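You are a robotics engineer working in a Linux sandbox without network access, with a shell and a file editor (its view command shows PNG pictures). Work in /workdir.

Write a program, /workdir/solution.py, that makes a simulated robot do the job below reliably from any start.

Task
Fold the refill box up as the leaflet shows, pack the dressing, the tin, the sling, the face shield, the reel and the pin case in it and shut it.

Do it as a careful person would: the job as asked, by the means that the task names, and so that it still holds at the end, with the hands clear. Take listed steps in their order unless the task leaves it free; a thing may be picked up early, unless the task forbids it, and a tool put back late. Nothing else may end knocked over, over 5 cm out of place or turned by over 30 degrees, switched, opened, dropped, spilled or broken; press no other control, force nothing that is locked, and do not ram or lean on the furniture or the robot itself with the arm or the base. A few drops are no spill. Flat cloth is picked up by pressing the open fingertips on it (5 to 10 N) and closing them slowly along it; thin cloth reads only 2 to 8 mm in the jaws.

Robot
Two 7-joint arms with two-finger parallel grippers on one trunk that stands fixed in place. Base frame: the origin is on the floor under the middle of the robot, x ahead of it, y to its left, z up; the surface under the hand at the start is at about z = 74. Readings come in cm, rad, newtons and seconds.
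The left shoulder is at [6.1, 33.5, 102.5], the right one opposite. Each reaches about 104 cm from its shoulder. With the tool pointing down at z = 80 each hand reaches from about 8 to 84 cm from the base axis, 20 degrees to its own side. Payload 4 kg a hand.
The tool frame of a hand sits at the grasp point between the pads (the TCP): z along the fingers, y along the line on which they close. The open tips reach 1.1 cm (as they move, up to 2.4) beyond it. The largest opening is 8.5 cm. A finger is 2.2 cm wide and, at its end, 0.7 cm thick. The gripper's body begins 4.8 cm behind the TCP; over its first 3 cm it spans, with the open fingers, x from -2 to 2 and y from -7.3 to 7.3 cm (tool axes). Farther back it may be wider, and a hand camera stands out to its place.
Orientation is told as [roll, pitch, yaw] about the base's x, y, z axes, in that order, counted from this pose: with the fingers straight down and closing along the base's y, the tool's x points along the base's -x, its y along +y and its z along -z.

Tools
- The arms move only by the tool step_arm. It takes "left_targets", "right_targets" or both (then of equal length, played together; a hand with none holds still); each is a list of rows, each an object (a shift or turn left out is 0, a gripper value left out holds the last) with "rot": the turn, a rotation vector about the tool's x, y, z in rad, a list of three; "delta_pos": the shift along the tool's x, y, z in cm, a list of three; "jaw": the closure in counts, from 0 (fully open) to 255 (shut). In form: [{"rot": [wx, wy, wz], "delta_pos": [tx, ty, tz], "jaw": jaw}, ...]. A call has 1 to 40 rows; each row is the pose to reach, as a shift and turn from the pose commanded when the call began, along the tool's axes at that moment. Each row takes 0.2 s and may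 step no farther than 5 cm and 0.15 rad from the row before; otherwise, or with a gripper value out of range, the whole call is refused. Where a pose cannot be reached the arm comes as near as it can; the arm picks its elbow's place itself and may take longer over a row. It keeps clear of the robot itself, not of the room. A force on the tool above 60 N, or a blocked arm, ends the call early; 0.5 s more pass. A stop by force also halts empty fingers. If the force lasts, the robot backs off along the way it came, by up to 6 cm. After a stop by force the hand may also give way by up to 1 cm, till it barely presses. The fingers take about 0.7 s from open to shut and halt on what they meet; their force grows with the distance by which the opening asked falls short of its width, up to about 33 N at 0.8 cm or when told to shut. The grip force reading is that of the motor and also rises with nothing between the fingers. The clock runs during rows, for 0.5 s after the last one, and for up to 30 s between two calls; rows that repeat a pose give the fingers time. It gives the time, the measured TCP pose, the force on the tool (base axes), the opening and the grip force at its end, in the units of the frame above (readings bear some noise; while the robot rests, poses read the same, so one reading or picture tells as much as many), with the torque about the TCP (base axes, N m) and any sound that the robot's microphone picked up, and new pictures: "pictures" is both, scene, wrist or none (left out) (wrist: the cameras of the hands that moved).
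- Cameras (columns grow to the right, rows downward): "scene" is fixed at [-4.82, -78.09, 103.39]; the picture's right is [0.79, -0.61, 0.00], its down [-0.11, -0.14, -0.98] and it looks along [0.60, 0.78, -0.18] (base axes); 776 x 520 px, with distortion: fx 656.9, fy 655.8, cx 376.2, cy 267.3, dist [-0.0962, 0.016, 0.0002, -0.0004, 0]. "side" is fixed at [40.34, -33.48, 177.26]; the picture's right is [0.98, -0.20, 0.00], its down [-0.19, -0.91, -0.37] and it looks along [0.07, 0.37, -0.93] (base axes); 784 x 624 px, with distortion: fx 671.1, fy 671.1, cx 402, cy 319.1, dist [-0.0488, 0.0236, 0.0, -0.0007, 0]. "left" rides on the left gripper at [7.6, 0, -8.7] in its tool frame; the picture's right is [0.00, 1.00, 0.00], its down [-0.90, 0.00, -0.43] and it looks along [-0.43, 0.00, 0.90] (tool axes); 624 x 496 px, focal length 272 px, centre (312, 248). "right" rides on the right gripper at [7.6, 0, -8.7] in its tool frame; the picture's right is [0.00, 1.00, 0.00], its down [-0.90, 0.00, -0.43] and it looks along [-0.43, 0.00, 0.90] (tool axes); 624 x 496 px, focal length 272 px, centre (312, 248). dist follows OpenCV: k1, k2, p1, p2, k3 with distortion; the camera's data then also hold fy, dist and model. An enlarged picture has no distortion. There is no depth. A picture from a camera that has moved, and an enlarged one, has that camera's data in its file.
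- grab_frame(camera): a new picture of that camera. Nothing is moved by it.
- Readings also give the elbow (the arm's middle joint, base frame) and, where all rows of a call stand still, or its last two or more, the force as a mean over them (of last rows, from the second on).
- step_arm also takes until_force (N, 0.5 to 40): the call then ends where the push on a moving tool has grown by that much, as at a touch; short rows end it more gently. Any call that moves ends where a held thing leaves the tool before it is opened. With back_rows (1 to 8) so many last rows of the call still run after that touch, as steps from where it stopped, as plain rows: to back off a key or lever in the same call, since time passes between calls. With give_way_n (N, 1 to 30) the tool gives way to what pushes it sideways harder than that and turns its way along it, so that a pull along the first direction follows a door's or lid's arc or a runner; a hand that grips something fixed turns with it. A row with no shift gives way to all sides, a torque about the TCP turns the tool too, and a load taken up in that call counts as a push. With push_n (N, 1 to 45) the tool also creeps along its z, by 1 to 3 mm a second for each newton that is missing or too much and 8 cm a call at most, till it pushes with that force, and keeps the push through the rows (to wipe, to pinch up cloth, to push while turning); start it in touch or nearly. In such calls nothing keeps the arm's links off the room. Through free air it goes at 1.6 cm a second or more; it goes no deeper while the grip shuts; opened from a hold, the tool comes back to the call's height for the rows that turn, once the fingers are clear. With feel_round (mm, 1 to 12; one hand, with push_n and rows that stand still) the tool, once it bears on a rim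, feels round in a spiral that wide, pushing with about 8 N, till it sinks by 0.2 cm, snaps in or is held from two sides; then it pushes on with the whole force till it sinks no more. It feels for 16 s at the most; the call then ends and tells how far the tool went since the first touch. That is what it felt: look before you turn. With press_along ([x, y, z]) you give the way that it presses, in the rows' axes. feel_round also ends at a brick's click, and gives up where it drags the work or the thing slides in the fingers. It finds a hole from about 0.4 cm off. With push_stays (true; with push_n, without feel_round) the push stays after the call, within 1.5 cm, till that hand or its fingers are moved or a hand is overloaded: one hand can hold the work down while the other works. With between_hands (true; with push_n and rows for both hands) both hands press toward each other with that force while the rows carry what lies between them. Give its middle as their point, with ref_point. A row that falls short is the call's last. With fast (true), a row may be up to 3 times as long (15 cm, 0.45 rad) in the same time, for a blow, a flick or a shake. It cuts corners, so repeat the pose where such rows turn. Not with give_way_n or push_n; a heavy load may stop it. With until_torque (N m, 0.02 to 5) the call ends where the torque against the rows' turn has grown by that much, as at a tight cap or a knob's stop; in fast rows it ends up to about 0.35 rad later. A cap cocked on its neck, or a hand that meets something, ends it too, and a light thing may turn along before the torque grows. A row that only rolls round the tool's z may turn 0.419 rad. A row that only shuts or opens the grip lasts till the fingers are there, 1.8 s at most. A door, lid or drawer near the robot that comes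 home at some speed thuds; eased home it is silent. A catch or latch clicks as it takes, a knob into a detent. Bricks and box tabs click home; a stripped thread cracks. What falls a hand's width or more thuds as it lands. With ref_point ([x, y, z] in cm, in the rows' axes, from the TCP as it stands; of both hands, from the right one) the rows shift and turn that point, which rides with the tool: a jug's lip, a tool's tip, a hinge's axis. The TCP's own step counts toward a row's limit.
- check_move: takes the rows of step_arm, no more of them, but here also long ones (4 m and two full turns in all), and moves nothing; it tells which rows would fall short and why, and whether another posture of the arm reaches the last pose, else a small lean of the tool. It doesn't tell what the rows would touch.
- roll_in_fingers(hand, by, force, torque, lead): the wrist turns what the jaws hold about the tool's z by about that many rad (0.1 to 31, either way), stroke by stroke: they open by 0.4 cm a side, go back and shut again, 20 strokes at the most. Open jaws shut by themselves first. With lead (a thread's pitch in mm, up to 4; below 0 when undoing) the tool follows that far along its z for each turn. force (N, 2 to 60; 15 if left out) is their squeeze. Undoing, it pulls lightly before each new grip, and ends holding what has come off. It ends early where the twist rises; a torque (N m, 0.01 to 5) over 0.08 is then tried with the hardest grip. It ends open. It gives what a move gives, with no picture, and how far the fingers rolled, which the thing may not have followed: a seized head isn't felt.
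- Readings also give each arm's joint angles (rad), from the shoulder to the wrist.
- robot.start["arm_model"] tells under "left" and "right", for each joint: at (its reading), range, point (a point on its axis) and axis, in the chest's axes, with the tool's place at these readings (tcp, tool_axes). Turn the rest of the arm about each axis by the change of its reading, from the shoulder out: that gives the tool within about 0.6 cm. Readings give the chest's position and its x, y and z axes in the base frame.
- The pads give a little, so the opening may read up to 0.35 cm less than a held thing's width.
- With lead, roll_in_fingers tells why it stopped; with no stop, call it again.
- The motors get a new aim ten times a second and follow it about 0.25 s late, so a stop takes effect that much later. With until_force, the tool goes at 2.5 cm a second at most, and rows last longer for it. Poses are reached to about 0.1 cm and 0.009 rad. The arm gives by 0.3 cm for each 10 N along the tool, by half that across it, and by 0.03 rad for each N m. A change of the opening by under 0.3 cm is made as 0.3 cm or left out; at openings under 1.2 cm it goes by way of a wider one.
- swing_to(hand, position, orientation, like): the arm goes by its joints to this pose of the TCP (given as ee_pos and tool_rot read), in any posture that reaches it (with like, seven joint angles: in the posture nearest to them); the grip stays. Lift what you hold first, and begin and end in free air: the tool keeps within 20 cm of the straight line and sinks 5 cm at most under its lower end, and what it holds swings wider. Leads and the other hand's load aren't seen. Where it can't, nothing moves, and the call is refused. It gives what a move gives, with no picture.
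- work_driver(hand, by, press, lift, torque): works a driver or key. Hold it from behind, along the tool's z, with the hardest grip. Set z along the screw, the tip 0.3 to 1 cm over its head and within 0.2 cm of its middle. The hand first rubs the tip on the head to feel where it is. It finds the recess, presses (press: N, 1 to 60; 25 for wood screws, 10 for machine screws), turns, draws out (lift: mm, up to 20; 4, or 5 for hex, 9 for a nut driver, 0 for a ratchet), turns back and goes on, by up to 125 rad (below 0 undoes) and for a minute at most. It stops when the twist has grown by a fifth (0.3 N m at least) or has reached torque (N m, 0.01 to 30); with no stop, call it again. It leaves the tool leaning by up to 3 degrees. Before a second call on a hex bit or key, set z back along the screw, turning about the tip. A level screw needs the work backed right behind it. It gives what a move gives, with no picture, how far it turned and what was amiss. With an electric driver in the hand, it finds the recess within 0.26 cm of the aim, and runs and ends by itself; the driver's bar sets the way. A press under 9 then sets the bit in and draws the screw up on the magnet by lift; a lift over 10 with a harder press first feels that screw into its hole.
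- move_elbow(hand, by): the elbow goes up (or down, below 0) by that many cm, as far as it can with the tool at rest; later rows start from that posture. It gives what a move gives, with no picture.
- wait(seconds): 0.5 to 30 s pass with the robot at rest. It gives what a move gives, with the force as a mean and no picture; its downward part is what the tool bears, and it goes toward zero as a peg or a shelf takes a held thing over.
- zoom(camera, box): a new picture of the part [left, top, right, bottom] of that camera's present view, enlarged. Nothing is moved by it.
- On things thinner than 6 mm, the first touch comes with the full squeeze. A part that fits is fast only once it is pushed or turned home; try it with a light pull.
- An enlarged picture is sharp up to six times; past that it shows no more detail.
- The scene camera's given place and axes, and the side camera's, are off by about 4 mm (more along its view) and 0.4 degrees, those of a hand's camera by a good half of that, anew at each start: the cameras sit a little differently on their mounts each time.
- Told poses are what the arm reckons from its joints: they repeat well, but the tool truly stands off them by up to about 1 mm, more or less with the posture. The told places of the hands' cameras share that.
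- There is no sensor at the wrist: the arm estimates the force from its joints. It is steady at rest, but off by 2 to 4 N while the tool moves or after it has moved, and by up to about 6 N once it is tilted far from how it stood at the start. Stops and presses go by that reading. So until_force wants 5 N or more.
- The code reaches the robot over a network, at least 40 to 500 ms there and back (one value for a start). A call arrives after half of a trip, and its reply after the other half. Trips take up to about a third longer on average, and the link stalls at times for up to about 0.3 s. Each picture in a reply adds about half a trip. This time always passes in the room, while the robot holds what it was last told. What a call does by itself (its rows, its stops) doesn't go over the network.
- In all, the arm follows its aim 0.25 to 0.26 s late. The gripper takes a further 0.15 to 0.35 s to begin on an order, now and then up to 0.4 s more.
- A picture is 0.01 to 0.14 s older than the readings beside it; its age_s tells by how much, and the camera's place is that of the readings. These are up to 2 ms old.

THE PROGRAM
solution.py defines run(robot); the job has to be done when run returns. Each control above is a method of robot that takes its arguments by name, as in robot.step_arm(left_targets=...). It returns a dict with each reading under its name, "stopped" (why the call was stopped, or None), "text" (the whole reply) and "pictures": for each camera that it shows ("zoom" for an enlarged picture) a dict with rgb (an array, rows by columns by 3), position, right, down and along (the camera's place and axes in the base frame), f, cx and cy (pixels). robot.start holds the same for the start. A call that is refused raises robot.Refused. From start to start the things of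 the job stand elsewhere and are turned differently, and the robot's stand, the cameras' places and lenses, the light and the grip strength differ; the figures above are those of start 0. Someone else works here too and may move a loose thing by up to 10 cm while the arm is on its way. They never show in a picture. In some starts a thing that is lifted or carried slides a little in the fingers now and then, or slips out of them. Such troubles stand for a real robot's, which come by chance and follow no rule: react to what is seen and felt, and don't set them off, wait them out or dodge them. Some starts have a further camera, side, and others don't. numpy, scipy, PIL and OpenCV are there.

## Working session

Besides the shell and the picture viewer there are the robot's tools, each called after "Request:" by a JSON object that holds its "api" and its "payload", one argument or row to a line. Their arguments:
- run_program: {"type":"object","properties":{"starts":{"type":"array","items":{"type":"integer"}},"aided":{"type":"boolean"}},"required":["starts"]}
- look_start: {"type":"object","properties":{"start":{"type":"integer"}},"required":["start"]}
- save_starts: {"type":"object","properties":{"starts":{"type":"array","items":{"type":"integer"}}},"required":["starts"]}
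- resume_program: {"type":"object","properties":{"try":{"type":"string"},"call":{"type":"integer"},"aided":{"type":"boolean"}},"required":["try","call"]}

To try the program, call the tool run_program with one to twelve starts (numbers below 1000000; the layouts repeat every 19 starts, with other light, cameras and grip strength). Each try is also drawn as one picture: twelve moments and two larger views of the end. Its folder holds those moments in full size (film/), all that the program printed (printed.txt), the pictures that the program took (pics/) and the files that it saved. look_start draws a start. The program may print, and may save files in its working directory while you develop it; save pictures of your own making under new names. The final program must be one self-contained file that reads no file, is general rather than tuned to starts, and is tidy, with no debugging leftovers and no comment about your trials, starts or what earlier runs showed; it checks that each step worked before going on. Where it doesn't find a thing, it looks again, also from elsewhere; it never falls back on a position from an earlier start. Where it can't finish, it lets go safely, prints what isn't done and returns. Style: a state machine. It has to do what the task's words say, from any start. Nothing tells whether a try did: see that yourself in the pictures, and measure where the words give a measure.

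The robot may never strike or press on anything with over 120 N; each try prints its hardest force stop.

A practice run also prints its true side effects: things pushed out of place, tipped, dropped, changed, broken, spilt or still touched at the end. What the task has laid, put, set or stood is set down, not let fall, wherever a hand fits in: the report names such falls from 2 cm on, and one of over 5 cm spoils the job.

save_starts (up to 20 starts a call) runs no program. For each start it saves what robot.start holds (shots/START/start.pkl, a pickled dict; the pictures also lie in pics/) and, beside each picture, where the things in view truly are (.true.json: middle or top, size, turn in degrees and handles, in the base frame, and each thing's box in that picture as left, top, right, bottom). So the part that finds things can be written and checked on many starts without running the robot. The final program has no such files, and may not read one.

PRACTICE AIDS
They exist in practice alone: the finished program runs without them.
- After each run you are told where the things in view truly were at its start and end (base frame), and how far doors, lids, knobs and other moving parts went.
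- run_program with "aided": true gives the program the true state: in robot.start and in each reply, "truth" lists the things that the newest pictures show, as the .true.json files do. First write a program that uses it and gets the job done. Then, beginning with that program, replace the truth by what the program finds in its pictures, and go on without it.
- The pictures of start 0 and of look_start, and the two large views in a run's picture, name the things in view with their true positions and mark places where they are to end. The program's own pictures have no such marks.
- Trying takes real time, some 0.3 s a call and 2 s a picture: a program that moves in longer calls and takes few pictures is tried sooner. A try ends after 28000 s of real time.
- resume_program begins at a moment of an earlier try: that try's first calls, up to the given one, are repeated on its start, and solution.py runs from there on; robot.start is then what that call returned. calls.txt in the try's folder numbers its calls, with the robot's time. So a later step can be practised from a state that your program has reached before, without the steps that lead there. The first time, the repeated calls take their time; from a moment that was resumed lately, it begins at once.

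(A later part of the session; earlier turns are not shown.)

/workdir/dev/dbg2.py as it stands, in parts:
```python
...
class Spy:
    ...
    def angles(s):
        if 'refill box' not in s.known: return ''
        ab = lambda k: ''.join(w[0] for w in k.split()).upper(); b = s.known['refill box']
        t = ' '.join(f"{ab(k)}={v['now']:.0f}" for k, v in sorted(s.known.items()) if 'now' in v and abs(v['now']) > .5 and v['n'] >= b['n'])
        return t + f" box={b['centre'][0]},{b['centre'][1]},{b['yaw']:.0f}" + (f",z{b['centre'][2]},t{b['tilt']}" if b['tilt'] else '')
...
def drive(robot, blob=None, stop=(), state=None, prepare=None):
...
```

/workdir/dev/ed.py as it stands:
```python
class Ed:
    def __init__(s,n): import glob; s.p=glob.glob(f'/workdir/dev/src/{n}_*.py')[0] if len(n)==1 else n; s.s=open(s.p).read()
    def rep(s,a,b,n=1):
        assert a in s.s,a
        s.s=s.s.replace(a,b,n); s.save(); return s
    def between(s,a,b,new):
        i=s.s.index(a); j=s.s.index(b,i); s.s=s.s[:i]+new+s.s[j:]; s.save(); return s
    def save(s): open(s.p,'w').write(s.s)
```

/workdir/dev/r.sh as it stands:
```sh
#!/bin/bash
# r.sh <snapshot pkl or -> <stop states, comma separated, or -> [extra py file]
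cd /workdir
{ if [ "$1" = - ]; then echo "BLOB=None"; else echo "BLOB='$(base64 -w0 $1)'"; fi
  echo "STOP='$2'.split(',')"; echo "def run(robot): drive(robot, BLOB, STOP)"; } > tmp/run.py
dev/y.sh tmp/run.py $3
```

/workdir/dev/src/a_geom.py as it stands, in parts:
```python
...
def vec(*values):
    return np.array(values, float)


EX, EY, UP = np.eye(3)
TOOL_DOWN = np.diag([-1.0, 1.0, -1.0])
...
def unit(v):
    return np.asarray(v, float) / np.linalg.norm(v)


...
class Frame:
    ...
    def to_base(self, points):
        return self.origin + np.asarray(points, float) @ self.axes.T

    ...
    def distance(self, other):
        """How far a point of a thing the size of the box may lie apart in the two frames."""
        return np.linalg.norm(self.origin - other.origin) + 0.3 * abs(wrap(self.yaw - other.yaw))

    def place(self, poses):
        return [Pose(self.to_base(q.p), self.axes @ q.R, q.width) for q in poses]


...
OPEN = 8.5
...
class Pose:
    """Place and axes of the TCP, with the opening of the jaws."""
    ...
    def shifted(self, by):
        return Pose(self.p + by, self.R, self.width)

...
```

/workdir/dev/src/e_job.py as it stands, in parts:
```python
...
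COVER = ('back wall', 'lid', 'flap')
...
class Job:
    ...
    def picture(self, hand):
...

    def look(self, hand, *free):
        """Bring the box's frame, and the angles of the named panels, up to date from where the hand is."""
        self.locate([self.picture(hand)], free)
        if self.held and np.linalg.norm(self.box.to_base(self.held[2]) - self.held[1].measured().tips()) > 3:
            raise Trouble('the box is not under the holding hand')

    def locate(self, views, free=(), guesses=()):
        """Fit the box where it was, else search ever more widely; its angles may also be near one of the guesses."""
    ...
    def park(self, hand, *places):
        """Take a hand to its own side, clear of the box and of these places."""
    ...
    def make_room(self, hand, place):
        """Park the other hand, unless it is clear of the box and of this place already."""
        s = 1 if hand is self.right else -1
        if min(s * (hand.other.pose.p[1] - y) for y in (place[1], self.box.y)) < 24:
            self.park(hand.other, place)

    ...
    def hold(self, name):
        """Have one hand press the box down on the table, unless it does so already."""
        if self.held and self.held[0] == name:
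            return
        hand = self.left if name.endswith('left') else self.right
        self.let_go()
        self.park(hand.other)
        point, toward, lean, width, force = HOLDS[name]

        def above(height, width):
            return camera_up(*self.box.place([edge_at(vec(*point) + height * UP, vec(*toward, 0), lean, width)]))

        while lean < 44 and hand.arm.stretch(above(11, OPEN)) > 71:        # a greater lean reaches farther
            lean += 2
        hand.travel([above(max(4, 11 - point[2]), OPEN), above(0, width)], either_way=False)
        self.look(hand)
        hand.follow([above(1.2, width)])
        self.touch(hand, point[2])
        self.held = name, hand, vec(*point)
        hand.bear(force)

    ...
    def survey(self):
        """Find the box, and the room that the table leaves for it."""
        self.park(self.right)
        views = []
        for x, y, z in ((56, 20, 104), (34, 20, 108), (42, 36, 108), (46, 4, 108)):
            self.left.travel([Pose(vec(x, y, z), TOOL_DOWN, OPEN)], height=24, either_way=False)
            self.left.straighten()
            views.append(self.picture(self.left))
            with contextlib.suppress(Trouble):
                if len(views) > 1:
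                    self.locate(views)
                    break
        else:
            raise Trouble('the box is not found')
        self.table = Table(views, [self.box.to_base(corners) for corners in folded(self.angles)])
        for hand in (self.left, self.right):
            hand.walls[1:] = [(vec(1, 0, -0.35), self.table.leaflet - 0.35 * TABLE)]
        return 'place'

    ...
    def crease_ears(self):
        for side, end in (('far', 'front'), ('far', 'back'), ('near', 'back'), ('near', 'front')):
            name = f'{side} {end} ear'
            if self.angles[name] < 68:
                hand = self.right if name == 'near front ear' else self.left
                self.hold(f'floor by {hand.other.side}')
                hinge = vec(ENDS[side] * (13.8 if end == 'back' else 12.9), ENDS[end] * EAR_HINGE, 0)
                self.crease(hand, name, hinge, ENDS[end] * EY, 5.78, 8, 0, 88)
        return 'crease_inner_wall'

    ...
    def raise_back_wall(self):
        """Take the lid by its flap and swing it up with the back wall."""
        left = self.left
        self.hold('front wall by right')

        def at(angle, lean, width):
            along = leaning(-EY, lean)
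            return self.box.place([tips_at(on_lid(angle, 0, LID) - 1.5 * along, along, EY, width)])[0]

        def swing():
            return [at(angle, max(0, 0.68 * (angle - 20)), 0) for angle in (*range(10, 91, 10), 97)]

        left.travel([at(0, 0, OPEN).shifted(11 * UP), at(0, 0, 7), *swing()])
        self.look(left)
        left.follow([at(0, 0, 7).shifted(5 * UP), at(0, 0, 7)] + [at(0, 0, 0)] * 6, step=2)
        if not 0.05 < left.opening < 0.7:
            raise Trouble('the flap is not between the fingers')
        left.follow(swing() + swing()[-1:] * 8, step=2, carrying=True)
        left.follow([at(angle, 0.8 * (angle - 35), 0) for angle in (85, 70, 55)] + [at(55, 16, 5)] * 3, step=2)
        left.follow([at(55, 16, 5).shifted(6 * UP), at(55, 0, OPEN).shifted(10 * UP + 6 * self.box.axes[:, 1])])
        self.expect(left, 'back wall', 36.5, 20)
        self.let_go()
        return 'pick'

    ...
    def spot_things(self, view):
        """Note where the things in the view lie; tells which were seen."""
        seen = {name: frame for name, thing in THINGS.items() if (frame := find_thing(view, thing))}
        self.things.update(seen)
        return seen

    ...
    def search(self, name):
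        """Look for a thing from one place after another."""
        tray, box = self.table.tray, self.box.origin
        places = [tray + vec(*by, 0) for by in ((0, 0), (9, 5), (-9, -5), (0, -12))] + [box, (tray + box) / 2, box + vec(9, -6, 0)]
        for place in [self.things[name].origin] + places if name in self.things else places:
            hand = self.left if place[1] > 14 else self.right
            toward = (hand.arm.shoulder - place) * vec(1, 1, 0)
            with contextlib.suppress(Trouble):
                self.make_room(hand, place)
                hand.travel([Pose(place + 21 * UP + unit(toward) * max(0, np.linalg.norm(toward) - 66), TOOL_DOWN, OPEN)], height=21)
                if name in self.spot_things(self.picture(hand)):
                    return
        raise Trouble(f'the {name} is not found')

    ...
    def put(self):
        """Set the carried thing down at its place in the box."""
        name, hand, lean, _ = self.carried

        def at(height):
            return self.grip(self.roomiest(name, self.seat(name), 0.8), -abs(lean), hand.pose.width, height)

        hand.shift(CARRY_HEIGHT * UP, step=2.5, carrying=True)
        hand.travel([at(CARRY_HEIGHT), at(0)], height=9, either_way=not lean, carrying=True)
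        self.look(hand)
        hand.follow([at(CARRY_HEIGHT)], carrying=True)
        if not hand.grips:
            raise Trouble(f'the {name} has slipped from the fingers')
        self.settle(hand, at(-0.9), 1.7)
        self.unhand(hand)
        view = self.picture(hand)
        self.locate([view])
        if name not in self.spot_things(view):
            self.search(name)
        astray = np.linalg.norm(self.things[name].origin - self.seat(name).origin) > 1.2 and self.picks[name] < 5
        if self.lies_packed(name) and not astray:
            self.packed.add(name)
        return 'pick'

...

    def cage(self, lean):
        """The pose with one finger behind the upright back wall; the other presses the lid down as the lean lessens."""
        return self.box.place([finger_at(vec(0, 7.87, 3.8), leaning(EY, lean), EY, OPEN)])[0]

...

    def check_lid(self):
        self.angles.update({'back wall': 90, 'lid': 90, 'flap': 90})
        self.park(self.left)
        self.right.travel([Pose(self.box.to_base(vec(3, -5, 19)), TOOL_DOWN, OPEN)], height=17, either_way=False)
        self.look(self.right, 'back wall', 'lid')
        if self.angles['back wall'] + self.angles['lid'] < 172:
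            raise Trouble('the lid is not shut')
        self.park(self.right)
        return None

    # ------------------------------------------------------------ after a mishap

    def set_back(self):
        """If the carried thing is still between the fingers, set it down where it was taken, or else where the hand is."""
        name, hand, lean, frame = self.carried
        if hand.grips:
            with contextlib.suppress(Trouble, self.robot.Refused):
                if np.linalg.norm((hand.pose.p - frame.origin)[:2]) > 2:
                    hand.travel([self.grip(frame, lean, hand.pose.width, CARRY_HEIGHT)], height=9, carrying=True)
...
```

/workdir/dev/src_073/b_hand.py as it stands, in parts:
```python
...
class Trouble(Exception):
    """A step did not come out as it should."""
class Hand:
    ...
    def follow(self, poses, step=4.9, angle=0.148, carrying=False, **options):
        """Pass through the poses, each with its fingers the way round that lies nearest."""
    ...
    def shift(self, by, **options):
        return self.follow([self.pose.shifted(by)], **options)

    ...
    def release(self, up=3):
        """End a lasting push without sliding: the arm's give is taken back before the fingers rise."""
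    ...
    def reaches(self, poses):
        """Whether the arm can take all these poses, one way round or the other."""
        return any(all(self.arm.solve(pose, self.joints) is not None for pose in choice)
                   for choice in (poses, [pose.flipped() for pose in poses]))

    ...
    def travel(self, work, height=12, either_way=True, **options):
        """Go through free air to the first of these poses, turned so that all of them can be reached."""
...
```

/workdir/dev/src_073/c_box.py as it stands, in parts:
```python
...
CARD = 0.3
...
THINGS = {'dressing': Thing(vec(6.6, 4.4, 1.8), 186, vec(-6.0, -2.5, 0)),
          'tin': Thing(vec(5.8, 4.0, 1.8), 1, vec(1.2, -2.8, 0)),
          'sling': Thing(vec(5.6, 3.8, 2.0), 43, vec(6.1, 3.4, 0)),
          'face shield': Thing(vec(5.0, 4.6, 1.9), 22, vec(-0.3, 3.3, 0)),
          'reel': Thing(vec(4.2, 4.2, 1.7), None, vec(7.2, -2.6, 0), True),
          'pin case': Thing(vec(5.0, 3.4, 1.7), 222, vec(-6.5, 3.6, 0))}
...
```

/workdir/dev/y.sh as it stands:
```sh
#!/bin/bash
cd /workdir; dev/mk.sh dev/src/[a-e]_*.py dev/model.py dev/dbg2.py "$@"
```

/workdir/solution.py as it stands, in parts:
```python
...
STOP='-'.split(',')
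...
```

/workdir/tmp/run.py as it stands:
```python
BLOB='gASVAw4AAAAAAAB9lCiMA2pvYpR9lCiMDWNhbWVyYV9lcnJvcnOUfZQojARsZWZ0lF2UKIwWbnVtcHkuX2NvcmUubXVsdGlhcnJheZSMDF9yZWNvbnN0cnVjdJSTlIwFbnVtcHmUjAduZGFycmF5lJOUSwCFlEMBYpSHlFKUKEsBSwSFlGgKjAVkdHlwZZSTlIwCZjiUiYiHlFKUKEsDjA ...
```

```bash
cd /workdir; python3 - <<'P'
exec(open('/workdir/dev/ed.py').read()); e=Ed('e')
e.rep('''        self.look(hand)
        hand.follow([above(1.2, width)])
''','''        known = self.box
        self.look(hand)
        if point[2] > CARD and known.distance(self.box) < 1:               # from here the wall shows only its shaded face
            self.box = known
        hand.follow([above(1.2, width)])
''')
e.rep('''    def look(self, hand, *free):''','''    def overlook(self, place, height):
        """A picture of a place from above, taken by the hand on that side from as near as it reaches."""
        hand = self.left if place[1] > 14 else self.right
        toward = (hand.arm.shoulder - place) * vec(1, 1, 0)
        short = unit(toward) * max(0, np.linalg.norm(toward) - 66)
        self.make_room(hand, place)
        hand.travel([Pose(place + short + height * UP, TOOL_DOWN, OPEN)], height=height)
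        return self.picture(hand)

    def look(self, hand, *free):''')
e.between('''            hand = self.left if place[1] > 14 else self.right
            toward''','''        raise Trouble(f'the {name} is not found')''','''            with contextlib.suppress(Trouble):
                if name in self.spot_things(self.overlook(place, 21)):
                    return
''')
e.between('''        hand = self.right
        self.make_room(hand, self.box.origin)''','''        self.locate([view])
        for name in THINGS.keys()''','''        view = self.overlook(self.box.to_base(vec(-2, -4, 0)), 19)
''')
e.between('''    def check_lid(self):''','''    # ------------------------------------------------------------ after a mishap''','''    def check_lid(self):
        self.angles.update(dict.fromkeys(COVER, 90))
        self.locate([self.overlook(self.box.to_base(vec(3, -5, 0)), 19)], COVER[:2])
        if not self.is_shut():
            raise Trouble('the lid is not shut')
        self.park(self.left)
        self.park(self.right)
        return None

''')
e.rep('''    def cage(self, lean):''','''    def is_shut(self):
        return self.angles['back wall'] + self.angles['lid'] > 172

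    def cage(self, lean):''')
e.rep('''        left = self.left
        self.hold('front wall by right')

        def edge(''','''        left = self.left
        if self.is_shut():
            return 'check_lid'
        self.hold('front wall by right')

        def edge(''')
P
cat tmp/rec.py; cat dev/lib.py; ls runs/076_start6/s4*.pkl | head -3; ls runs/076_start6/s*.pkl | tr '\n' ' ' | sed 's#runs/076_start6/##g'
```

```text
exec(open('/workdir/dev/lib.py').read())
V=[load(f) for f in sys.argv[1:]]; views=[v for v,_ in V]; d=V[-1][1]; box=Frame(*d['box']); print(d['known']['refill box']['centre'],d['known']['refill box']['yaw'])
A=dict(d['angles']); A.update({'back wall':36.5,'lid':0,'flap':51})
for yaws in (None,range(-30,31,3)):
    t0=time.time(); rough=search_box(views,A,np.add(yaws,box.yaw)) if yaws else box
    fr,a=fit_box(views,rough,A,('back wall','lid','flap')); print(vec(rough.x,rough.y,rough.yaw),vec(fr.x,fr.y,fr.yaw),[round(a[n]) for n in ('back wall','lid','flap')],agreement(views,fr,a),time.time()-t0)
import glob
for f in sorted(glob.glob('/workdir/dev/src/[a-d]_*.py')): exec(compile(open(f).read(), f, 'exec'))
import pickle, json, sys
np.set_printoptions(precision=2, suppress=True, linewidth=200)
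def truth0(k):
    d={}
    for f in sorted(glob.glob(f'/workdir/shots/{k}/pics/*.true.json')):
        for x in json.load(open(f))['things']: d[x['name']]=x
    return d
def overlay(v, solids=(), ch='card'):
    a=np.clip(v.rgb*200./np.percentile(v.rgb,90),0,255).astype('u1')[...,::-1].copy()
    b=cv2.cvtColor(np.clip(getattr(v,ch)*120+128,0,255).astype('u1'),cv2.COLOR_GRAY2BGR)
    for s in solids:
        h=cv2.convexHull(np.round(np.clip(v.project(s),-3000,3000)*16).astype(np.int32))
        cv2.polylines(b,[h],True,(0,0,255),1,cv2.LINE_AA,4)
    return np.hstack([a,b])
def sheet(ims, cols, w, path='/workdir/tmp/a.png'):
    ims=[cv2.resize(i,(w,int(w*i.shape[0]/i.shape[1])),interpolation=cv2.INTER_AREA) for i in ims]
    while len(ims)%cols: ims.append(ims[0]*0)
    cv2.imwrite(path,np.vstack([np.hstack(ims[i:i+cols]) for i in range(0,len(ims),cols)]))
def load(f):
    d=pickle.load(open(f,'rb')); p=dict(d['picture']); p['rgb']=cv2.imdecode(p['rgb'],1)
    import os
    if 'casts' not in d:
        key=os.path.dirname(f),d['side']
        if key not in CASTS:
            CASTS[key]=[]
            for g in sorted(glob.glob(key[0]+'/v*.pkl')):
                e=pickle.load(open(g,'rb'))
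                if e['side']==d['side'] and len(CASTS[key])<3: q=dict(e['picture']); q['rgb']=cv2.imdecode(q['rgb'],1); CASTS[key].append(View(q,e['error']).read_colours(e['balls']).cast)
        d['casts']=CASTS[key]
    return View(p,d['error']).read_colours(d['balls'],d['casts']),d
CASTS={}
def bright(v): return np.clip(v.rgb*200./np.percentile(v.rgb,90),0,255).astype('u1')[...,::-1].copy()
runs/076_start6/s406.pkl
runs/076_start6/s413.pkl
runs/076_start6/s422.pkl
s208.pkl s239.pkl s250.pkl s267.pkl s276.pkl s285.pkl s292.pkl s301.pkl s315.pkl s324.pkl s331.pkl s340.pkl s348.pkl s357.pkl s365.pkl s370.pkl s378.pkl s397.pkl s406.pkl s413.pkl s422.pkl s436.pkl s437.pkl s444.pkl s453.pkl s467.pkl s468.pkl s475.pkl s485.pkl s499.pkl s500.pkl s507.pkl s516.pkl s530.pkl s531.pkl s538.pkl s548.pkl s562.pkl s563.pkl s570.pkl s579.pkl s593.pkl s594.pkl s601.pkl s611.pkl s625.pkl s626.pkl s633.pkl s642.pkl s656.pkl s658.pkl 
```

```bash
cd /workdir; cat dev/src/[a-e]_*.py > solution.py; python3 -m pyflakes solution.py 2>&1 | head; wc -l solution.py; cp solution.py dev/clean_077.py
```

```text
python3.13: No module named pyflakes
1597 solution.py
```

Request:
{"api": "run_program", "payload": {
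  "starts": [196,208,190,192,193,194]
}}

```text
start 196: the program ran to its end; ended at 745 s after 394 calls; force stops 0; side effects: none; picture: runs/077_start196/film.png
truly, at the start (base frame, cm): refill box middle [59.9, 40.0, 74.1], turned 1.0 degrees; dressing middle [43.3, -9.2, 75.3], turned 142.0 degrees; refill box inside top [59.9, 40.2, 74.3], turned 1.0 degrees; tin middle [50.4, -15.2, 75.3], turned 135.0 degrees; sling middle [48.8, -2.6, 75.4], turned 145.0 degrees; face shield middle [54.3, 4.0, 75.3], turned 137.0 degrees; reel middle [56.0, -8.7, 75.2], turned 138.0 degrees; pin case middle [61.5, -2.1, 75.2], turned 141.0 degrees; refill box left front ear middle [47.1, 29.5, 74.1], turned to -0.0 degrees (shut 90.0, open 0.0); refill tray middle [52.4, -5.6, 74.6], turned 140.0 degrees; refill box inner wall middle [60.3, 24.4, 74.1], turned to -0.0 degrees (shut 90.0, open 0.0); refill box wall top middle [60.2, 27.1, 74.1], turned to -0.0 degrees (shut 90.0, open 0.0); refill box front wall middle [60.2, 29.9, 74.1], turned to -0.0 degrees (shut 90.0, open 0.0); refill box left side middle [46.8, 39.8, 74.1], turned to 0.0 degrees (shut 90.0, open 0.0); refill box right front ear middle [73.3, 30.1, 74.1], turned to -0.0 degrees (shut 90.0, open 0.0); refill box left back ear middle [46.6, 49.8, 74.1], turned to 0.0 degrees (shut 90.0, open 0.0)
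truly, at the end (base frame, cm): refill box middle [54.6, 21.6, 74.1], turned -1.0 degrees; dressing middle [48.7, 19.3, 75.2], turned 179.0 degrees; refill box inside top [54.6, 21.8, 74.3], turned -1.0 degrees; tin middle [56.0, 18.9, 75.2], turned 180.0 degrees; sling middle [60.9, 25.1, 75.3], turned 179.0 degrees; face shield middle [54.3, 24.9, 75.2], turned 179.0 degrees; reel middle [61.7, 18.9, 75.1], turned 137.0 degrees; pin case middle [48.5, 25.3, 75.1], turned 179.0 degrees; refill tray middle [52.4, -5.6, 74.6], turned 140.0 degrees; refill box left front ear middle [46.8, 14.4, 76.6], turned to 89.6 degrees (shut 90.0, open 0.0); refill box left back ear middle [46.8, 29.1, 76.6], turned to 89.5 degrees (shut 90.0, open 0.0); refill box wall top middle [54.6, 14.3, 79.1], turned to 87.9 degrees (shut 90.0, open 0.0); refill box front wall middle [54.5, 13.9, 76.6], turned to 89.4 degrees (shut 90.0, open 0.0); refill box back wall middle [54.7, 29.4, 76.6], turned to 87.5 degrees (shut 90.0, open 0.0); refill box inner wall middle [54.6, 14.7, 76.7], turned to 91.3 degrees (shut 90.0, open 0.0); refill box lid flap middle [54.6, 15.1, 76.9], turned to 86.5 degrees (shut 90.0, open 0.0)
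truly, parts that move: refill box left front ear turns from 90 (shut) to 0 (open) degrees: -0 at the start, -0 to 172 on the way, 89.6 at the end; refill box inner wall turns from 90 (shut) to 0 (open) degrees: -0 at the start, -0 to 154.6 on the way, 91.3 at the end; refill box wall top turns from 90 (shut) to 0 (open) degrees: -0 at the start, -0 to 90.1 on the way, 87.9 at the end; refill box front wall turns from 90 (shut) to 0 (open) degrees: -0 at the start, -0 to 90.7 on the way, 89.4 at the end; refill box left side turns from 90 (shut) to 0 (open) degrees: 0 at the start, 0 to 92 on the way, 89.1 at the end; refill box right front ear turns from 90 (shut) to 0 (open) degrees: -0 at the start, -0 to 172 on the way, 89.6 at the end; refill box left back ear turns from 90 (shut) to 0 (open) degrees: 0 at the start, 0 to 172 on the way, 89.5 at the end; refill box right side turns from 90 (shut) to 0 (open) degrees: 0 at the start, 0 to 92 on the way, 89.3 at the end

start 208: the program ran to its end; ended at 841 s after 396 calls; force stops 0; side effects: none; picture: runs/077_start208/film.png
truly, at the start (base frame, cm): refill box middle [48.3, 36.0, 74.1], turned -36.0 degrees; dressing middle [62.7, -6.4, 75.3], turned -98.0 degrees; refill box inside top [48.3, 36.2, 74.3], turned -36.0 degrees; tin middle [64.4, 2.8, 75.3], turned -105.0 degrees; sling middle [54.2, -4.9, 75.4], turned -95.0 degrees; face shield middle [45.8, -3.4, 75.3], turned -103.0 degrees; reel middle [55.9, 4.4, 75.2], turned -102.0 degrees; pin case middle [47.4, 5.9, 75.2], turned -99.0 degrees; refill box back wall middle [54.2, 44.2, 74.1], turned to -0.0 degrees (shut 90.0, open 0.0); refill box right side middle [58.9, 28.3, 74.1], turned to 0.0 degrees (shut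 90.0, open 0.0); refill box right back ear middle [64.8, 36.5, 74.1], turned to 0.0 degrees (shut 90.0, open 0.0); refill box front wall middle [42.3, 27.8, 74.1], turned to -0.0 degrees (shut 90.0, open 0.0); refill box lid middle [59.8, 52.0, 74.1], turned to 0.0 degrees (shut 90.0, open 0.0); refill box left side middle [37.6, 43.7, 74.1], turned to 0.0 degrees (shut 90.0, open 0.0); refill box left back ear middle [43.6, 51.9, 74.1], turned to 0.0 degrees (shut 90.0, open 0.0); refill box wall top middle [40.7, 25.6, 74.1], turned to -0.0 degrees (shut 90.0, open 0.0)
truly, at the end (base frame, cm): refill box middle [48.2, 22.4, 74.1], turned 0.0 degrees; dressing middle [42.1, 20.1, 75.2], turned 180.0 degrees; refill box inside top [48.2, 22.5, 74.3], turned 0.0 degrees; tin middle [49.5, 19.6, 75.2], turned -179.0 degrees; sling middle [54.3, 25.8, 75.3], turned 179.0 degrees; face shield middle [47.9, 25.4, 75.2], turned -1.0 degrees; reel middle [55.5, 19.6, 75.1], turned -101.0 degrees; pin case middle [41.7, 26.0, 75.1], turned 179.0 degrees; refill tray middle [55.1, -0.3, 74.6], turned -100.0 degrees; refill box wall top middle [48.2, 15.0, 79.1], turned to 87.0 degrees (shut 90.0, open 0.0); refill box back wall middle [48.2, 30.1, 76.6], turned to 87.5 degrees (shut 90.0, open 0.0); refill box front wall middle [48.1, 14.7, 76.6], turned to 89.4 degrees (shut 90.0, open 0.0); refill box left back ear middle [40.3, 29.8, 76.6], turned to 89.6 degrees (shut 90.0, open 0.0); refill box left front ear middle [40.4, 15.1, 76.6], turned to 89.6 degrees (shut 90.0, open 0.0); refill box inner wall middle [48.2, 15.4, 76.7], turned to 92.2 degrees (shut 90.0, open 0.0); refill box lid flap middle [48.2, 15.8, 76.7], turned to 86.0 degrees (shut 90.0, open 0.0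)
truly, parts that move: refill box back wall turns from 90 (shut) to 0 (open) degrees: -0 at the start, -0.1 to 90.5 on the way, 87.5 at the end; refill box right side turns from 90 (shut) to 0 (open) degrees: 0 at the start, 0 to 92 on the way, 89.4 at the end; refill box right back ear turns from 90 (shut) to 0 (open) degrees: 0 at the start, 0 to 172 on the way, 89.6 at the end; refill box front wall turns from 90 (shut) to 0 (open) degrees: -0 at the start, -0 to 90.7 on the way, 89.4 at the end; refill box lid turns from 90 (shut) to 0 (open) degrees: 0 at the start, -0.1 to 93.6 on the way, 93.6 at the end; refill box left side turns from 90 (shut) to 0 (open) degrees: 0 at the start, 0 to 92 on the way, 89.1 at the end; refill box left back ear turns from 90 (shut) to 0 (open) degrees: 0 at the start, 0 to 172 on the way, 89.6 at the end; refill box wall top turns from 90 (shut) to 0 (open) degrees: -0 at the start, -0 to 89.5 on the way, 87 at the end

start 190: the program ran to its end; ended at 710 s after 368 calls; force stops 0; side effects: none; picture: runs/077_start190/film.png
truly, at the start (base frame, cm): refill box middle [48.3, 12.1, 74.1], turned -80.0 degrees; dressing middle [43.2, -13.2, 75.3], turned 68.0 degrees; refill box inside top [48.4, 12.1, 74.3], turned -80.0 degrees; tin middle [39.4, -21.8, 75.3], turned 61.0 degrees; sling middle [51.1, -16.7, 75.4], turned 71.0 degrees; face shield middle [58.9, -20.1, 75.3], turned 63.0 degrees; reel middle [47.3, -25.3, 75.2], turned 64.0 degrees; pin case middle [55.1, -28.7, 75.2], turned 67.0 degrees; refill box back wall middle [58.2, 13.8, 74.1], turned to -0.0 degrees (shut 90.0, open 0.0); refill box right side middle [50.6, -0.9, 74.1], turned to 0.0 degrees (shut 90.0, open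 0.0); refill box right back ear middle [60.5, 0.9, 74.1], turned to 0.0 degrees (shut 90.0, open 0.0); refill box front wall middle [38.3, 10.3, 74.1], turned to -0.0 degrees (shut 90.0, open 0.0); refill box lid middle [67.7, 15.5, 74.1], turned to 0.0 degrees (shut 90.0, open 0.0); refill box left side middle [46.0, 25.0, 74.1], turned to 0.0 degrees (shut 90.0, open 0.0); refill box left back ear middle [55.9, 26.7, 74.1], turned to 0.0 degrees (shut 90.0, open 0.0); refill box wall top middle [35.5, 9.8, 74.1], turned to -0.0 degrees (shut 90.0, open 0.0)
truly, at the end (base frame, cm): refill box middle [47.9, 11.8, 74.1], turned -1.0 degrees; dressing middle [41.8, 9.5, 75.2], turned -2.0 degrees; refill box inside top [47.9, 11.9, 74.3], turned -1.0 degrees; tin middle [49.2, 9.0, 75.2], turned -1.0 degrees; sling middle [54.0, 15.2, 75.3], turned -1.0 degrees; face shield middle [47.6, 15.0, 75.2], turned -1.0 degrees; reel middle [54.8, 9.2, 75.1], turned 63.0 degrees; pin case middle [41.5, 15.4, 75.1], turned -1.0 degrees; refill tray middle [49.2, -21.0, 74.6], turned 66.0 degrees; refill box wall top middle [47.8, 4.4, 79.1], turned to 86.6 degrees (shut 90.0, open 0.0); refill box front wall middle [47.8, 4.1, 76.6], turned to 89.4 degrees (shut 90.0, open 0.0); refill box back wall middle [48.0, 19.5, 76.6], turned to 87.5 degrees (shut 90.0, open 0.0); refill box left back ear middle [40.1, 19.3, 76.6], turned to 89.6 degrees (shut 90.0, open 0.0); refill box left front ear middle [40.0, 4.6, 76.6], turned to 89.6 degrees (shut 90.0, open 0.0); refill box inner wall middle [47.8, 4.8, 76.7], turned to 92.6 degrees (shut 90.0, open 0.0); refill box lid flap middle [47.8, 5.2, 76.8], turned to 86.3 degrees (shut 90.0, open 0.0)
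truly, parts that move: refill box back wall turns from 90 (shut) to 0 (open) degrees: -0 at the start, -0.1 to 90.5 on the way, 87.5 at the end; refill box right side turns from 90 (shut) to 0 (open) degrees: 0 at the start, 0 to 92 on the way, 89.3 at the end; refill box right back ear turns from 90 (shut) to 0 (open) degrees: 0 at the start, 0 to 172 on the way, 89.6 at the end; refill box front wall turns from 90 (shut) to 0 (open) degrees: -0 at the start, -0.1 to 90.7 on the way, 89.4 at the end; refill box lid turns from 90 (shut) to 0 (open) degrees: 0 at the start, -0.1 to 93.4 on the way, 93.4 at the end; refill box left side turns from 90 (shut) to 0 (open) degrees: 0 at the start, 0 to 92 on the way, 89 at the end; refill box left back ear turns from 90 (shut) to 0 (open) degrees: 0 at the start, 0 to 172 on the way, 89.6 at the end; refill box wall top turns from 90 (shut) to 0 (open) degrees: -0 at the start, -0 to 89.8 on the way, 86.6 at the end

start 192: the program ran to its end; ended at 731 s after 375 calls; force stops 0; side effects: none; picture: runs/077_start192/film.png
truly, at the start (base frame, cm): refill box middle [49.1, 21.9, 74.1], turned 6.0 degrees; dressing middle [61.6, -15.4, 75.3], turned -74.0 degrees; refill box inside top [49.1, 22.1, 74.3], turned 6.0 degrees; tin middle [59.3, -6.3, 75.3], turned -81.0 degrees; sling middle [53.2, -17.5, 75.4], turned -71.0 degrees; face shield middle [44.9, -19.5, 75.3], turned -79.0 degrees; reel middle [51.0, -8.3, 75.2], turned -78.0 degrees; pin case middle [42.6, -10.4, 75.2], turned -75.0 degrees; refill tray middle [52.1, -12.9, 74.6], turned -76.0 degrees; refill box left side middle [36.1, 20.5, 74.1], turned to 0.0 degrees (shut 90.0, open 0.0); refill box left front ear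 middle [37.2, 10.3, 74.1], turned to -0.0 degrees (shut 90.0, open 0.0); refill box front wall middle [50.2, 11.9, 74.1], turned to -0.0 degrees (shut 90.0, open 0.0); refill box wall top middle [50.5, 9.1, 74.1], turned to -0.0 degrees (shut 90.0, open 0.0); refill box inner wall middle [50.8, 6.4, 74.1], turned to -0.0 degrees (shut 90.0, open 0.0); refill box left back ear middle [35.0, 30.5, 74.1], turned to 0.0 degrees (shut 90.0, open 0.0); refill box back wall middle [48.0, 32.0, 74.1], turned to -0.0 degrees (shut 90.0, open 0.0)
truly, at the end (base frame, cm): refill box middle [47.8, 12.6, 74.1], turned 0.0 degrees; dressing middle [41.8, 10.2, 75.2], turned 0.0 degrees; refill box inside top [47.8, 12.8, 74.3], turned 0.0 degrees; tin middle [49.0, 9.8, 75.2], turned 1.0 degrees; sling middle [53.7, 16.1, 75.3], turned 0.0 degrees; face shield middle [47.5, 15.8, 75.2], turned 0.0 degrees; reel middle [55.1, 10.0, 75.1], turned -79.0 degrees; pin case middle [41.5, 16.4, 75.1], turned 0.0 degrees; refill tray middle [52.1, -12.9, 74.6], turned -76.0 degrees; refill box wall top middle [47.8, 5.3, 79.1], turned to 86.8 degrees (shut 90.0, open 0.0); refill box front wall middle [47.8, 4.9, 76.6], turned to 89.4 degrees (shut 90.0, open 0.0); refill box back wall middle [47.8, 20.4, 76.6], turned to 87.5 degrees (shut 90.0, open 0.0); refill box left front ear middle [40.1, 5.3, 76.6], turned to 89.6 degrees (shut 90.0, open 0.0); refill box left back ear middle [39.9, 19.9, 76.6], turned to 89.5 degrees (shut 90.0, open 0.0); refill box inner wall middle [47.8, 5.6, 76.7], turned to 92.4 degrees (shut 90.0, open 0.0); refill box lid flap middle [47.8, 6.1, 76.8], turned to 86.2 degrees (shut 90.0, open 0.0)
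truly, parts that move: refill box left side turns from 90 (shut) to 0 (open) degrees: 0 at the start, 0 to 92 on the way, 89 at the end; refill box left front ear turns from 90 (shut) to 0 (open) degrees: -0 at the start, -0 to 172 on the way, 89.6 at the end; refill box front wall turns from 90 (shut) to 0 (open) degrees: -0 at the start, -0 to 90.7 on the way, 89.4 at the end; refill box wall top turns from 90 (shut) to 0 (open) degrees: -0 at the start, -0 to 89.9 on the way, 86.8 at the end; refill box inner wall turns from 90 (shut) to 0 (open) degrees: -0 at the start, -0 to 154.7 on the way, 92.4 at the end; refill box left back ear turns from 90 (shut) to 0 (open) degrees: 0 at the start, 0 to 172 on the way, 89.5 at the end; refill box back wall turns from 90 (shut) to 0 (open) degrees: -0 at the start, -0.1 to 90.5 on the way, 87.5 at the end; refill box right side turns from 90 (shut) to 0 (open) degrees: 0 at the start, 0 to 92 on the way, 89.3 at the end
pick: the tin is not between the fingers

start 193: the program ran to its end; ended at 651 s after 357 calls; force stops 0; side effects: none; picture: runs/077_start193/film.png
truly, at the start (base frame, cm): refill box middle [36.8, 24.6, 74.1], turned 0.0 degrees; dressing middle [38.8, -25.9, 75.3], turned 143.0 degrees; refill box inside top [36.8, 24.8, 74.3], turned 0.0 degrees; tin middle [46.1, -31.8, 75.3], turned 136.0 degrees; sling middle [44.2, -19.2, 75.4], turned 146.0 degrees; face shield middle [49.6, -12.5, 75.3], turned 138.0 degrees; reel middle [51.5, -25.1, 75.2], turned 139.0 degrees; pin case middle [56.9, -18.4, 75.2], turned 142.0 degrees; refill box right front ear middle [50.0, 14.5, 74.1], turned to -0.0 degrees (shut 90.0, open 0.0); refill box right side middle [50.0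, 24.7, 74.1], turned to 0.0 degrees (shut 90.0, open 0.0); refill box wall top middle [36.9, 11.7, 74.1], turned to -0.0 degrees (shut 90.0, open 0.0); refill box front wall middle [36.9, 14.5, 74.1], turned to -0.0 degrees (shut 90.0, open 0.0); refill tray middle [47.9, -22.2, 74.6], turned 141.0 degrees; refill box inner wall middle [37.0, 9.0, 74.1], turned to -0.0 degrees (shut 90.0, open 0.0); refill box right back ear middle [49.9, 34.8, 74.1], turned to 0.0 degrees (shut 90.0, open 0.0); refill box back wall middle [36.8, 34.7, 74.1], turned to -0.0 degrees (shut 90.0, open 0.0)
truly, at the end (base frame, cm): refill box middle [47.9, 11.7, 74.1], turned -1.0 degrees; dressing middle [41.8, 9.3, 75.2], turned 179.0 degrees; refill box inside top [47.9, 11.9, 74.3], turned -1.0 degrees; tin middle [49.1, 8.8, 75.2], turned 179.0 degrees; sling middle [53.9, 15.0, 75.3], turned 180.0 degrees; face shield middle [47.6, 14.9, 75.2], turned 179.0 degrees; reel middle [55.2, 9.1, 75.1], turned 139.0 degrees; pin case middle [41.5, 15.4, 75.1], turned 179.0 degrees; refill tray middle [47.9, -22.2, 74.6], turned 141.0 degrees; refill box wall top middle [47.9, 4.3, 79.1], turned to 87.5 degrees (shut 90.0, open 0.0); refill box front wall middle [47.8, 4.0, 76.6], turned to 89.4 degrees (shut 90.0, open 0.0); refill box back wall middle [48.0, 19.5, 76.6], turned to 87.5 degrees (shut 90.0, open 0.0); refill box left front ear middle [40.1, 4.5, 76.6], turned to 89.6 degrees (shut 90.0, open 0.0); refill box left back ear middle [40.1, 19.1, 76.6], turned to 89.6 degrees (shut 90.0, open 0.0); refill box inner wall middle [47.9, 4.7, 76.7], turned to 91.7 degrees (shut 90.0, open 0.0); refill box lid flap middle [47.9, 5.2, 76.7], turned to 85.9 degrees (shut 90.0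, open 0.0)
truly, parts that move: refill box right front ear turns from 90 (shut) to 0 (open) degrees: -0 at the start, -0 to 172 on the way, 89.6 at the end; refill box right side turns from 90 (shut) to 0 (open) degrees: 0 at the start, 0 to 92 on the way, 89.4 at the end; refill box wall top turns from 90 (shut) to 0 (open) degrees: -0 at the start, -0 to 89.9 on the way, 87.5 at the end; refill box front wall turns from 90 (shut) to 0 (open) degrees: -0 at the start, -0 to 90.6 on the way, 89.4 at the end; refill box inner wall turns from 90 (shut) to 0 (open) degrees: -0 at the start, -0 to 154.6 on the way, 91.7 at the end; refill box right back ear turns from 90 (shut) to 0 (open) degrees: 0 at the start, 0 to 172 on the way, 89.6 at the end; refill box back wall turns from 90 (shut) to 0 (open) degrees: -0 at the start, -0.1 to 90.5 on the way, 87.5 at the end; refill box left side turns from 90 (shut) to 0 (open) degrees: 0 at the start, 0 to 92 on the way, 89.1 at the end

start 194: the program ran to its end; ended at 689 s after 370 calls; force stops 0; side effects: none; picture: runs/077_start194/film.png
truly, at the start (base frame, cm): refill box middle [45.7, 12.1, 74.1], turned -73.0 degrees; dressing middle [43.0, -30.8, 75.3], turned 180.0 degrees; refill box inside top [45.8, 12.2, 74.3], turned -73.0 degrees; tin middle [52.4, -31.1, 75.3], turned 173.0 degrees; sling middle [43.3, -22.2, 75.4], turned -177.0 degrees; face shield middle [43.6, -13.6, 75.3], turned 175.0 degrees; reel middle [52.7, -22.6, 75.2], turned 176.0 degrees; pin case middle [53.0, -14.0, 75.2], turned 179.0 degrees; refill box front wall middle [36.0, 9.2, 74.1], turned to -0.0 degrees (shut 90.0, open 0.0); refill box right side middle [49.4, -0.4, 74.1], turned to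 0.0 degrees (shut 90.0, open 0.0); refill box wall top middle [33.3, 8.4, 74.1], turned to -0.0 degrees (shut 90.0, open 0.0); refill box back wall middle [55.4, 15.0, 74.1], turned to -0.0 degrees (shut 90.0, open 0.0); refill box right front ear middle [39.6, -3.4, 74.1], turned to -0.0 degrees (shut 90.0, open 0.0); refill box inner wall middle [30.7, 7.6, 74.1], turned to -0.0 degrees (shut 90.0, open 0.0); refill box left side middle [41.9, 24.7, 74.1], turned to 0.0 degrees (shut 90.0, open 0.0); refill box right back ear middle [59.1, 2.5, 74.1], turned to 0.0 degrees (shut 90.0, open 0.0)
truly, at the end (base frame, cm): refill box middle [47.7, 11.9, 74.1], turned -1.0 degrees; dressing middle [41.6, 9.7, 75.2], turned 179.0 degrees; refill box inside top [47.7, 12.1, 74.3], turned -1.0 degrees; tin middle [49.0, 9.1, 75.2], turned 180.0 degrees; sling middle [53.9, 15.4, 75.3], turned 179.0 degrees; face shield middle [47.3, 15.0, 75.2], turned 180.0 degrees; reel middle [54.9, 9.3, 75.1], turned 174.0 degrees; pin case middle [41.3, 15.6, 75.1], turned 179.0 degrees; refill tray middle [48.0, -22.4, 74.6], turned 178.0 degrees; refill box wall top middle [47.6, 4.6, 79.1], turned to 87.1 degrees (shut 90.0, open 0.0); refill box front wall middle [47.6, 4.2, 76.6], turned to 89.4 degrees (shut 90.0, open 0.0); refill box back wall middle [47.8, 19.7, 76.6], turned to 87.5 degrees (shut 90.0, open 0.0); refill box left front ear middle [39.9, 4.7, 76.6], turned to 89.6 degrees (shut 90.0, open 0.0); refill box left back ear middle [39.9, 19.4, 76.6], turned to 89.6 degrees (shut 90.0, open 0.0); refill box inner wall middle [47.6, 5.0, 76.7], turned to 92.1 degrees (shut 90.0, open 0.0); refill box lid flap middle [47.6, 5.4, 76.7], turned to 86.1 degrees (shut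 90.0, open 0.0)
truly, parts that move: refill box front wall turns from 90 (shut) to 0 (open) degrees: -0 at the start, -0 to 90.6 on the way, 89.4 at the end; refill box right side turns from 90 (shut) to 0 (open) degrees: 0 at the start, 0 to 92 on the way, 89.4 at the end; refill box wall top turns from 90 (shut) to 0 (open) degrees: -0 at the start, -0 to 89.8 on the way, 87.1 at the end; refill box back wall turns from 90 (shut) to 0 (open) degrees: -0 at the start, -0.1 to 90.5 on the way, 87.5 at the end; refill box right front ear turns from 90 (shut) to 0 (open) degrees: -0 at the start, -0 to 172 on the way, 89.6 at the end; refill box inner wall turns from 90 (shut) to 0 (open) degrees: -0 at the start, -0 to 154.7 on the way, 92.1 at the end; refill box left side turns from 90 (shut) to 0 (open) degrees: 0 at the start, 0 to 92 on the way, 89 at the end; refill box right back ear turns from 90 (shut) to 0 (open) degrees: 0 at the start, 0 to 172 on the way, 89.6 at the end
```

View /workdir/runs/077_start196/film.png

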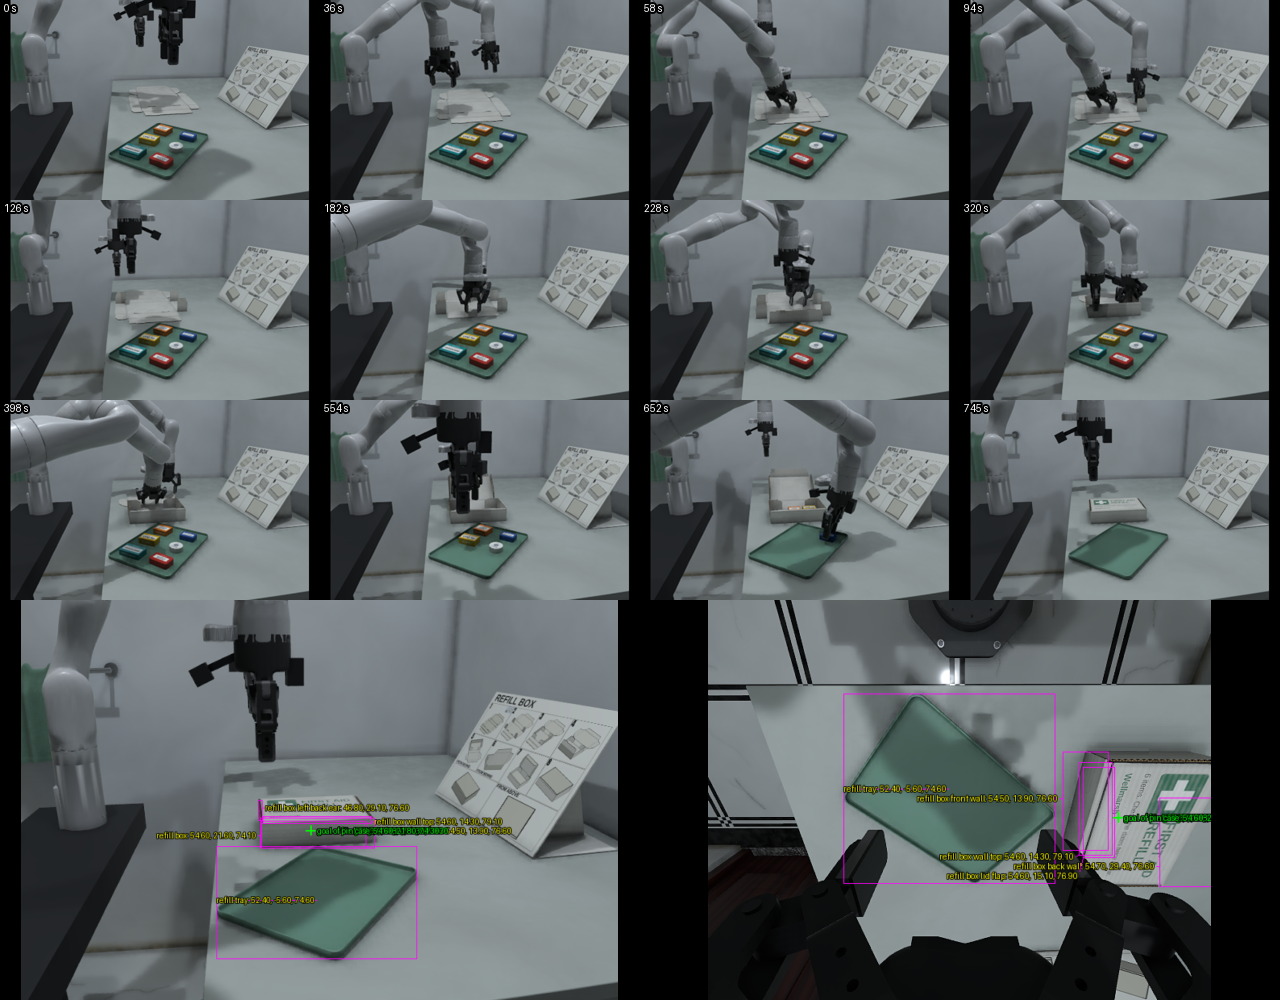

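```bash
cd /workdir; ls tmp | grep -i -E 'leaf|manual' ; ls -t runs/*/pics/*zoom* 2>/dev/null | tail -3; ls runs | head -8; ls runs/001*/pics | head -20
```

```text
runs/058_start1/pics/221_zoom.png
runs/058_start1/pics/227_zoom.json
runs/058_start1/pics/227_zoom.png
002_start0
003_start10
004_start0
005_start0
006_start0
007_start0
008_start0
009_start0ls: cannot access 'runs/001*/pics': No such file or directory
```

```bash
cd /workdir; ls runs/002_start0/pics runs/003_start10/pics runs/004_start0/pics | head -60; ls tmp/*.png | head -30
```

```text
runs/002_start0/pics:
000_left.json
000_left.png
000_right.json
000_right.png
000_scene.json
000_scene.png
000_side.json
000_side.png
001_zoom.json
001_zoom.png
002_zoom.json
002_zoom.png
003_zoom.json
003_zoom.png
004_zoom.json
004_zoom.png
005_zoom.json
005_zoom.png
006_zoom.json
006_zoom.png
007_zoom.json
007_zoom.png

runs/003_start10/pics:
000_left.json
000_left.png
000_right.json
000_right.png
000_scene.json
000_scene.png
000_side.json
000_side.png
001_zoom.json
001_zoom.png
002_zoom.json
002_zoom.png
003_zoom.json
003_zoom.png

runs/004_start0/pics:
000_left.json
000_left.png
000_right.json
000_right.png
000_scene.json
000_scene.png
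000_side.json
000_side.png
001_left.json
001_left.png
002_zoom.json
002_zoom.png
003_zoom.json
003_zoom.png
004_zoom.json
004_zoom.png
005_zoom.json
005_zoom.png
006_zoom.json
tmp/a.png
tmp/b.png
tmp/sides_a.png
tmp/sides_b.png
```

View /workdir/runs/002_start0/pics/001_zoom.png

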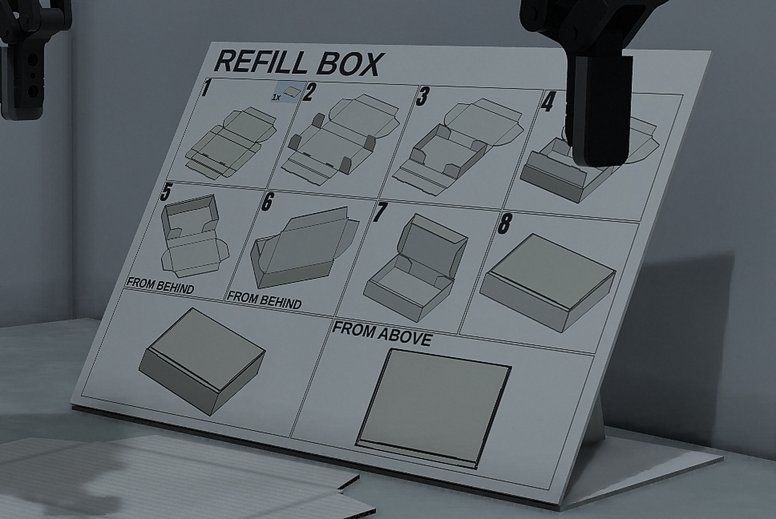

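```bash
cd /workdir; ls runs/072_start10/s3*.pkl; cat > tmp/x_flap.py <<'P'
def run(robot):
    def prepare(j):
        real = j.tuck_flap
        def bad():
            del j.tuck_flap
            left, right = j.left, j.right
            right.release(0.25); j.held = None
            right.follow([right.pose.shifted(-7 * right.pose.R[:, 2])])
            for lean in (27.5, 22, 19, 16): left.follow([j.cage(lean)], angle=0.04)
            left.follow([j.cage(9)] + [j.cage(7)] * 20, angle=0.04)
            left.follow([left.pose.shifted(j.box.axes @ vec(0, 0.5, z)) for z in (0.8, 1.8)], step=0.3)
            left.shift(12 * UP, step=2)
            return 'check_lid'
        j.tuck_flap = bad
    drive(robot, BLOB, STOP, prepare=prepare)
P
dev/r.sh runs/072_start10/s335.pkl - tmp/x_flap.py
```

```text
runs/072_start10/s308.pkl
runs/072_start10/s315.pkl
runs/072_start10/s324.pkl
runs/072_start10/s326.pkl
runs/072_start10/s335.pkl
runs/072_start10/s349.pkl
runs/072_start10/s354.pkl
```

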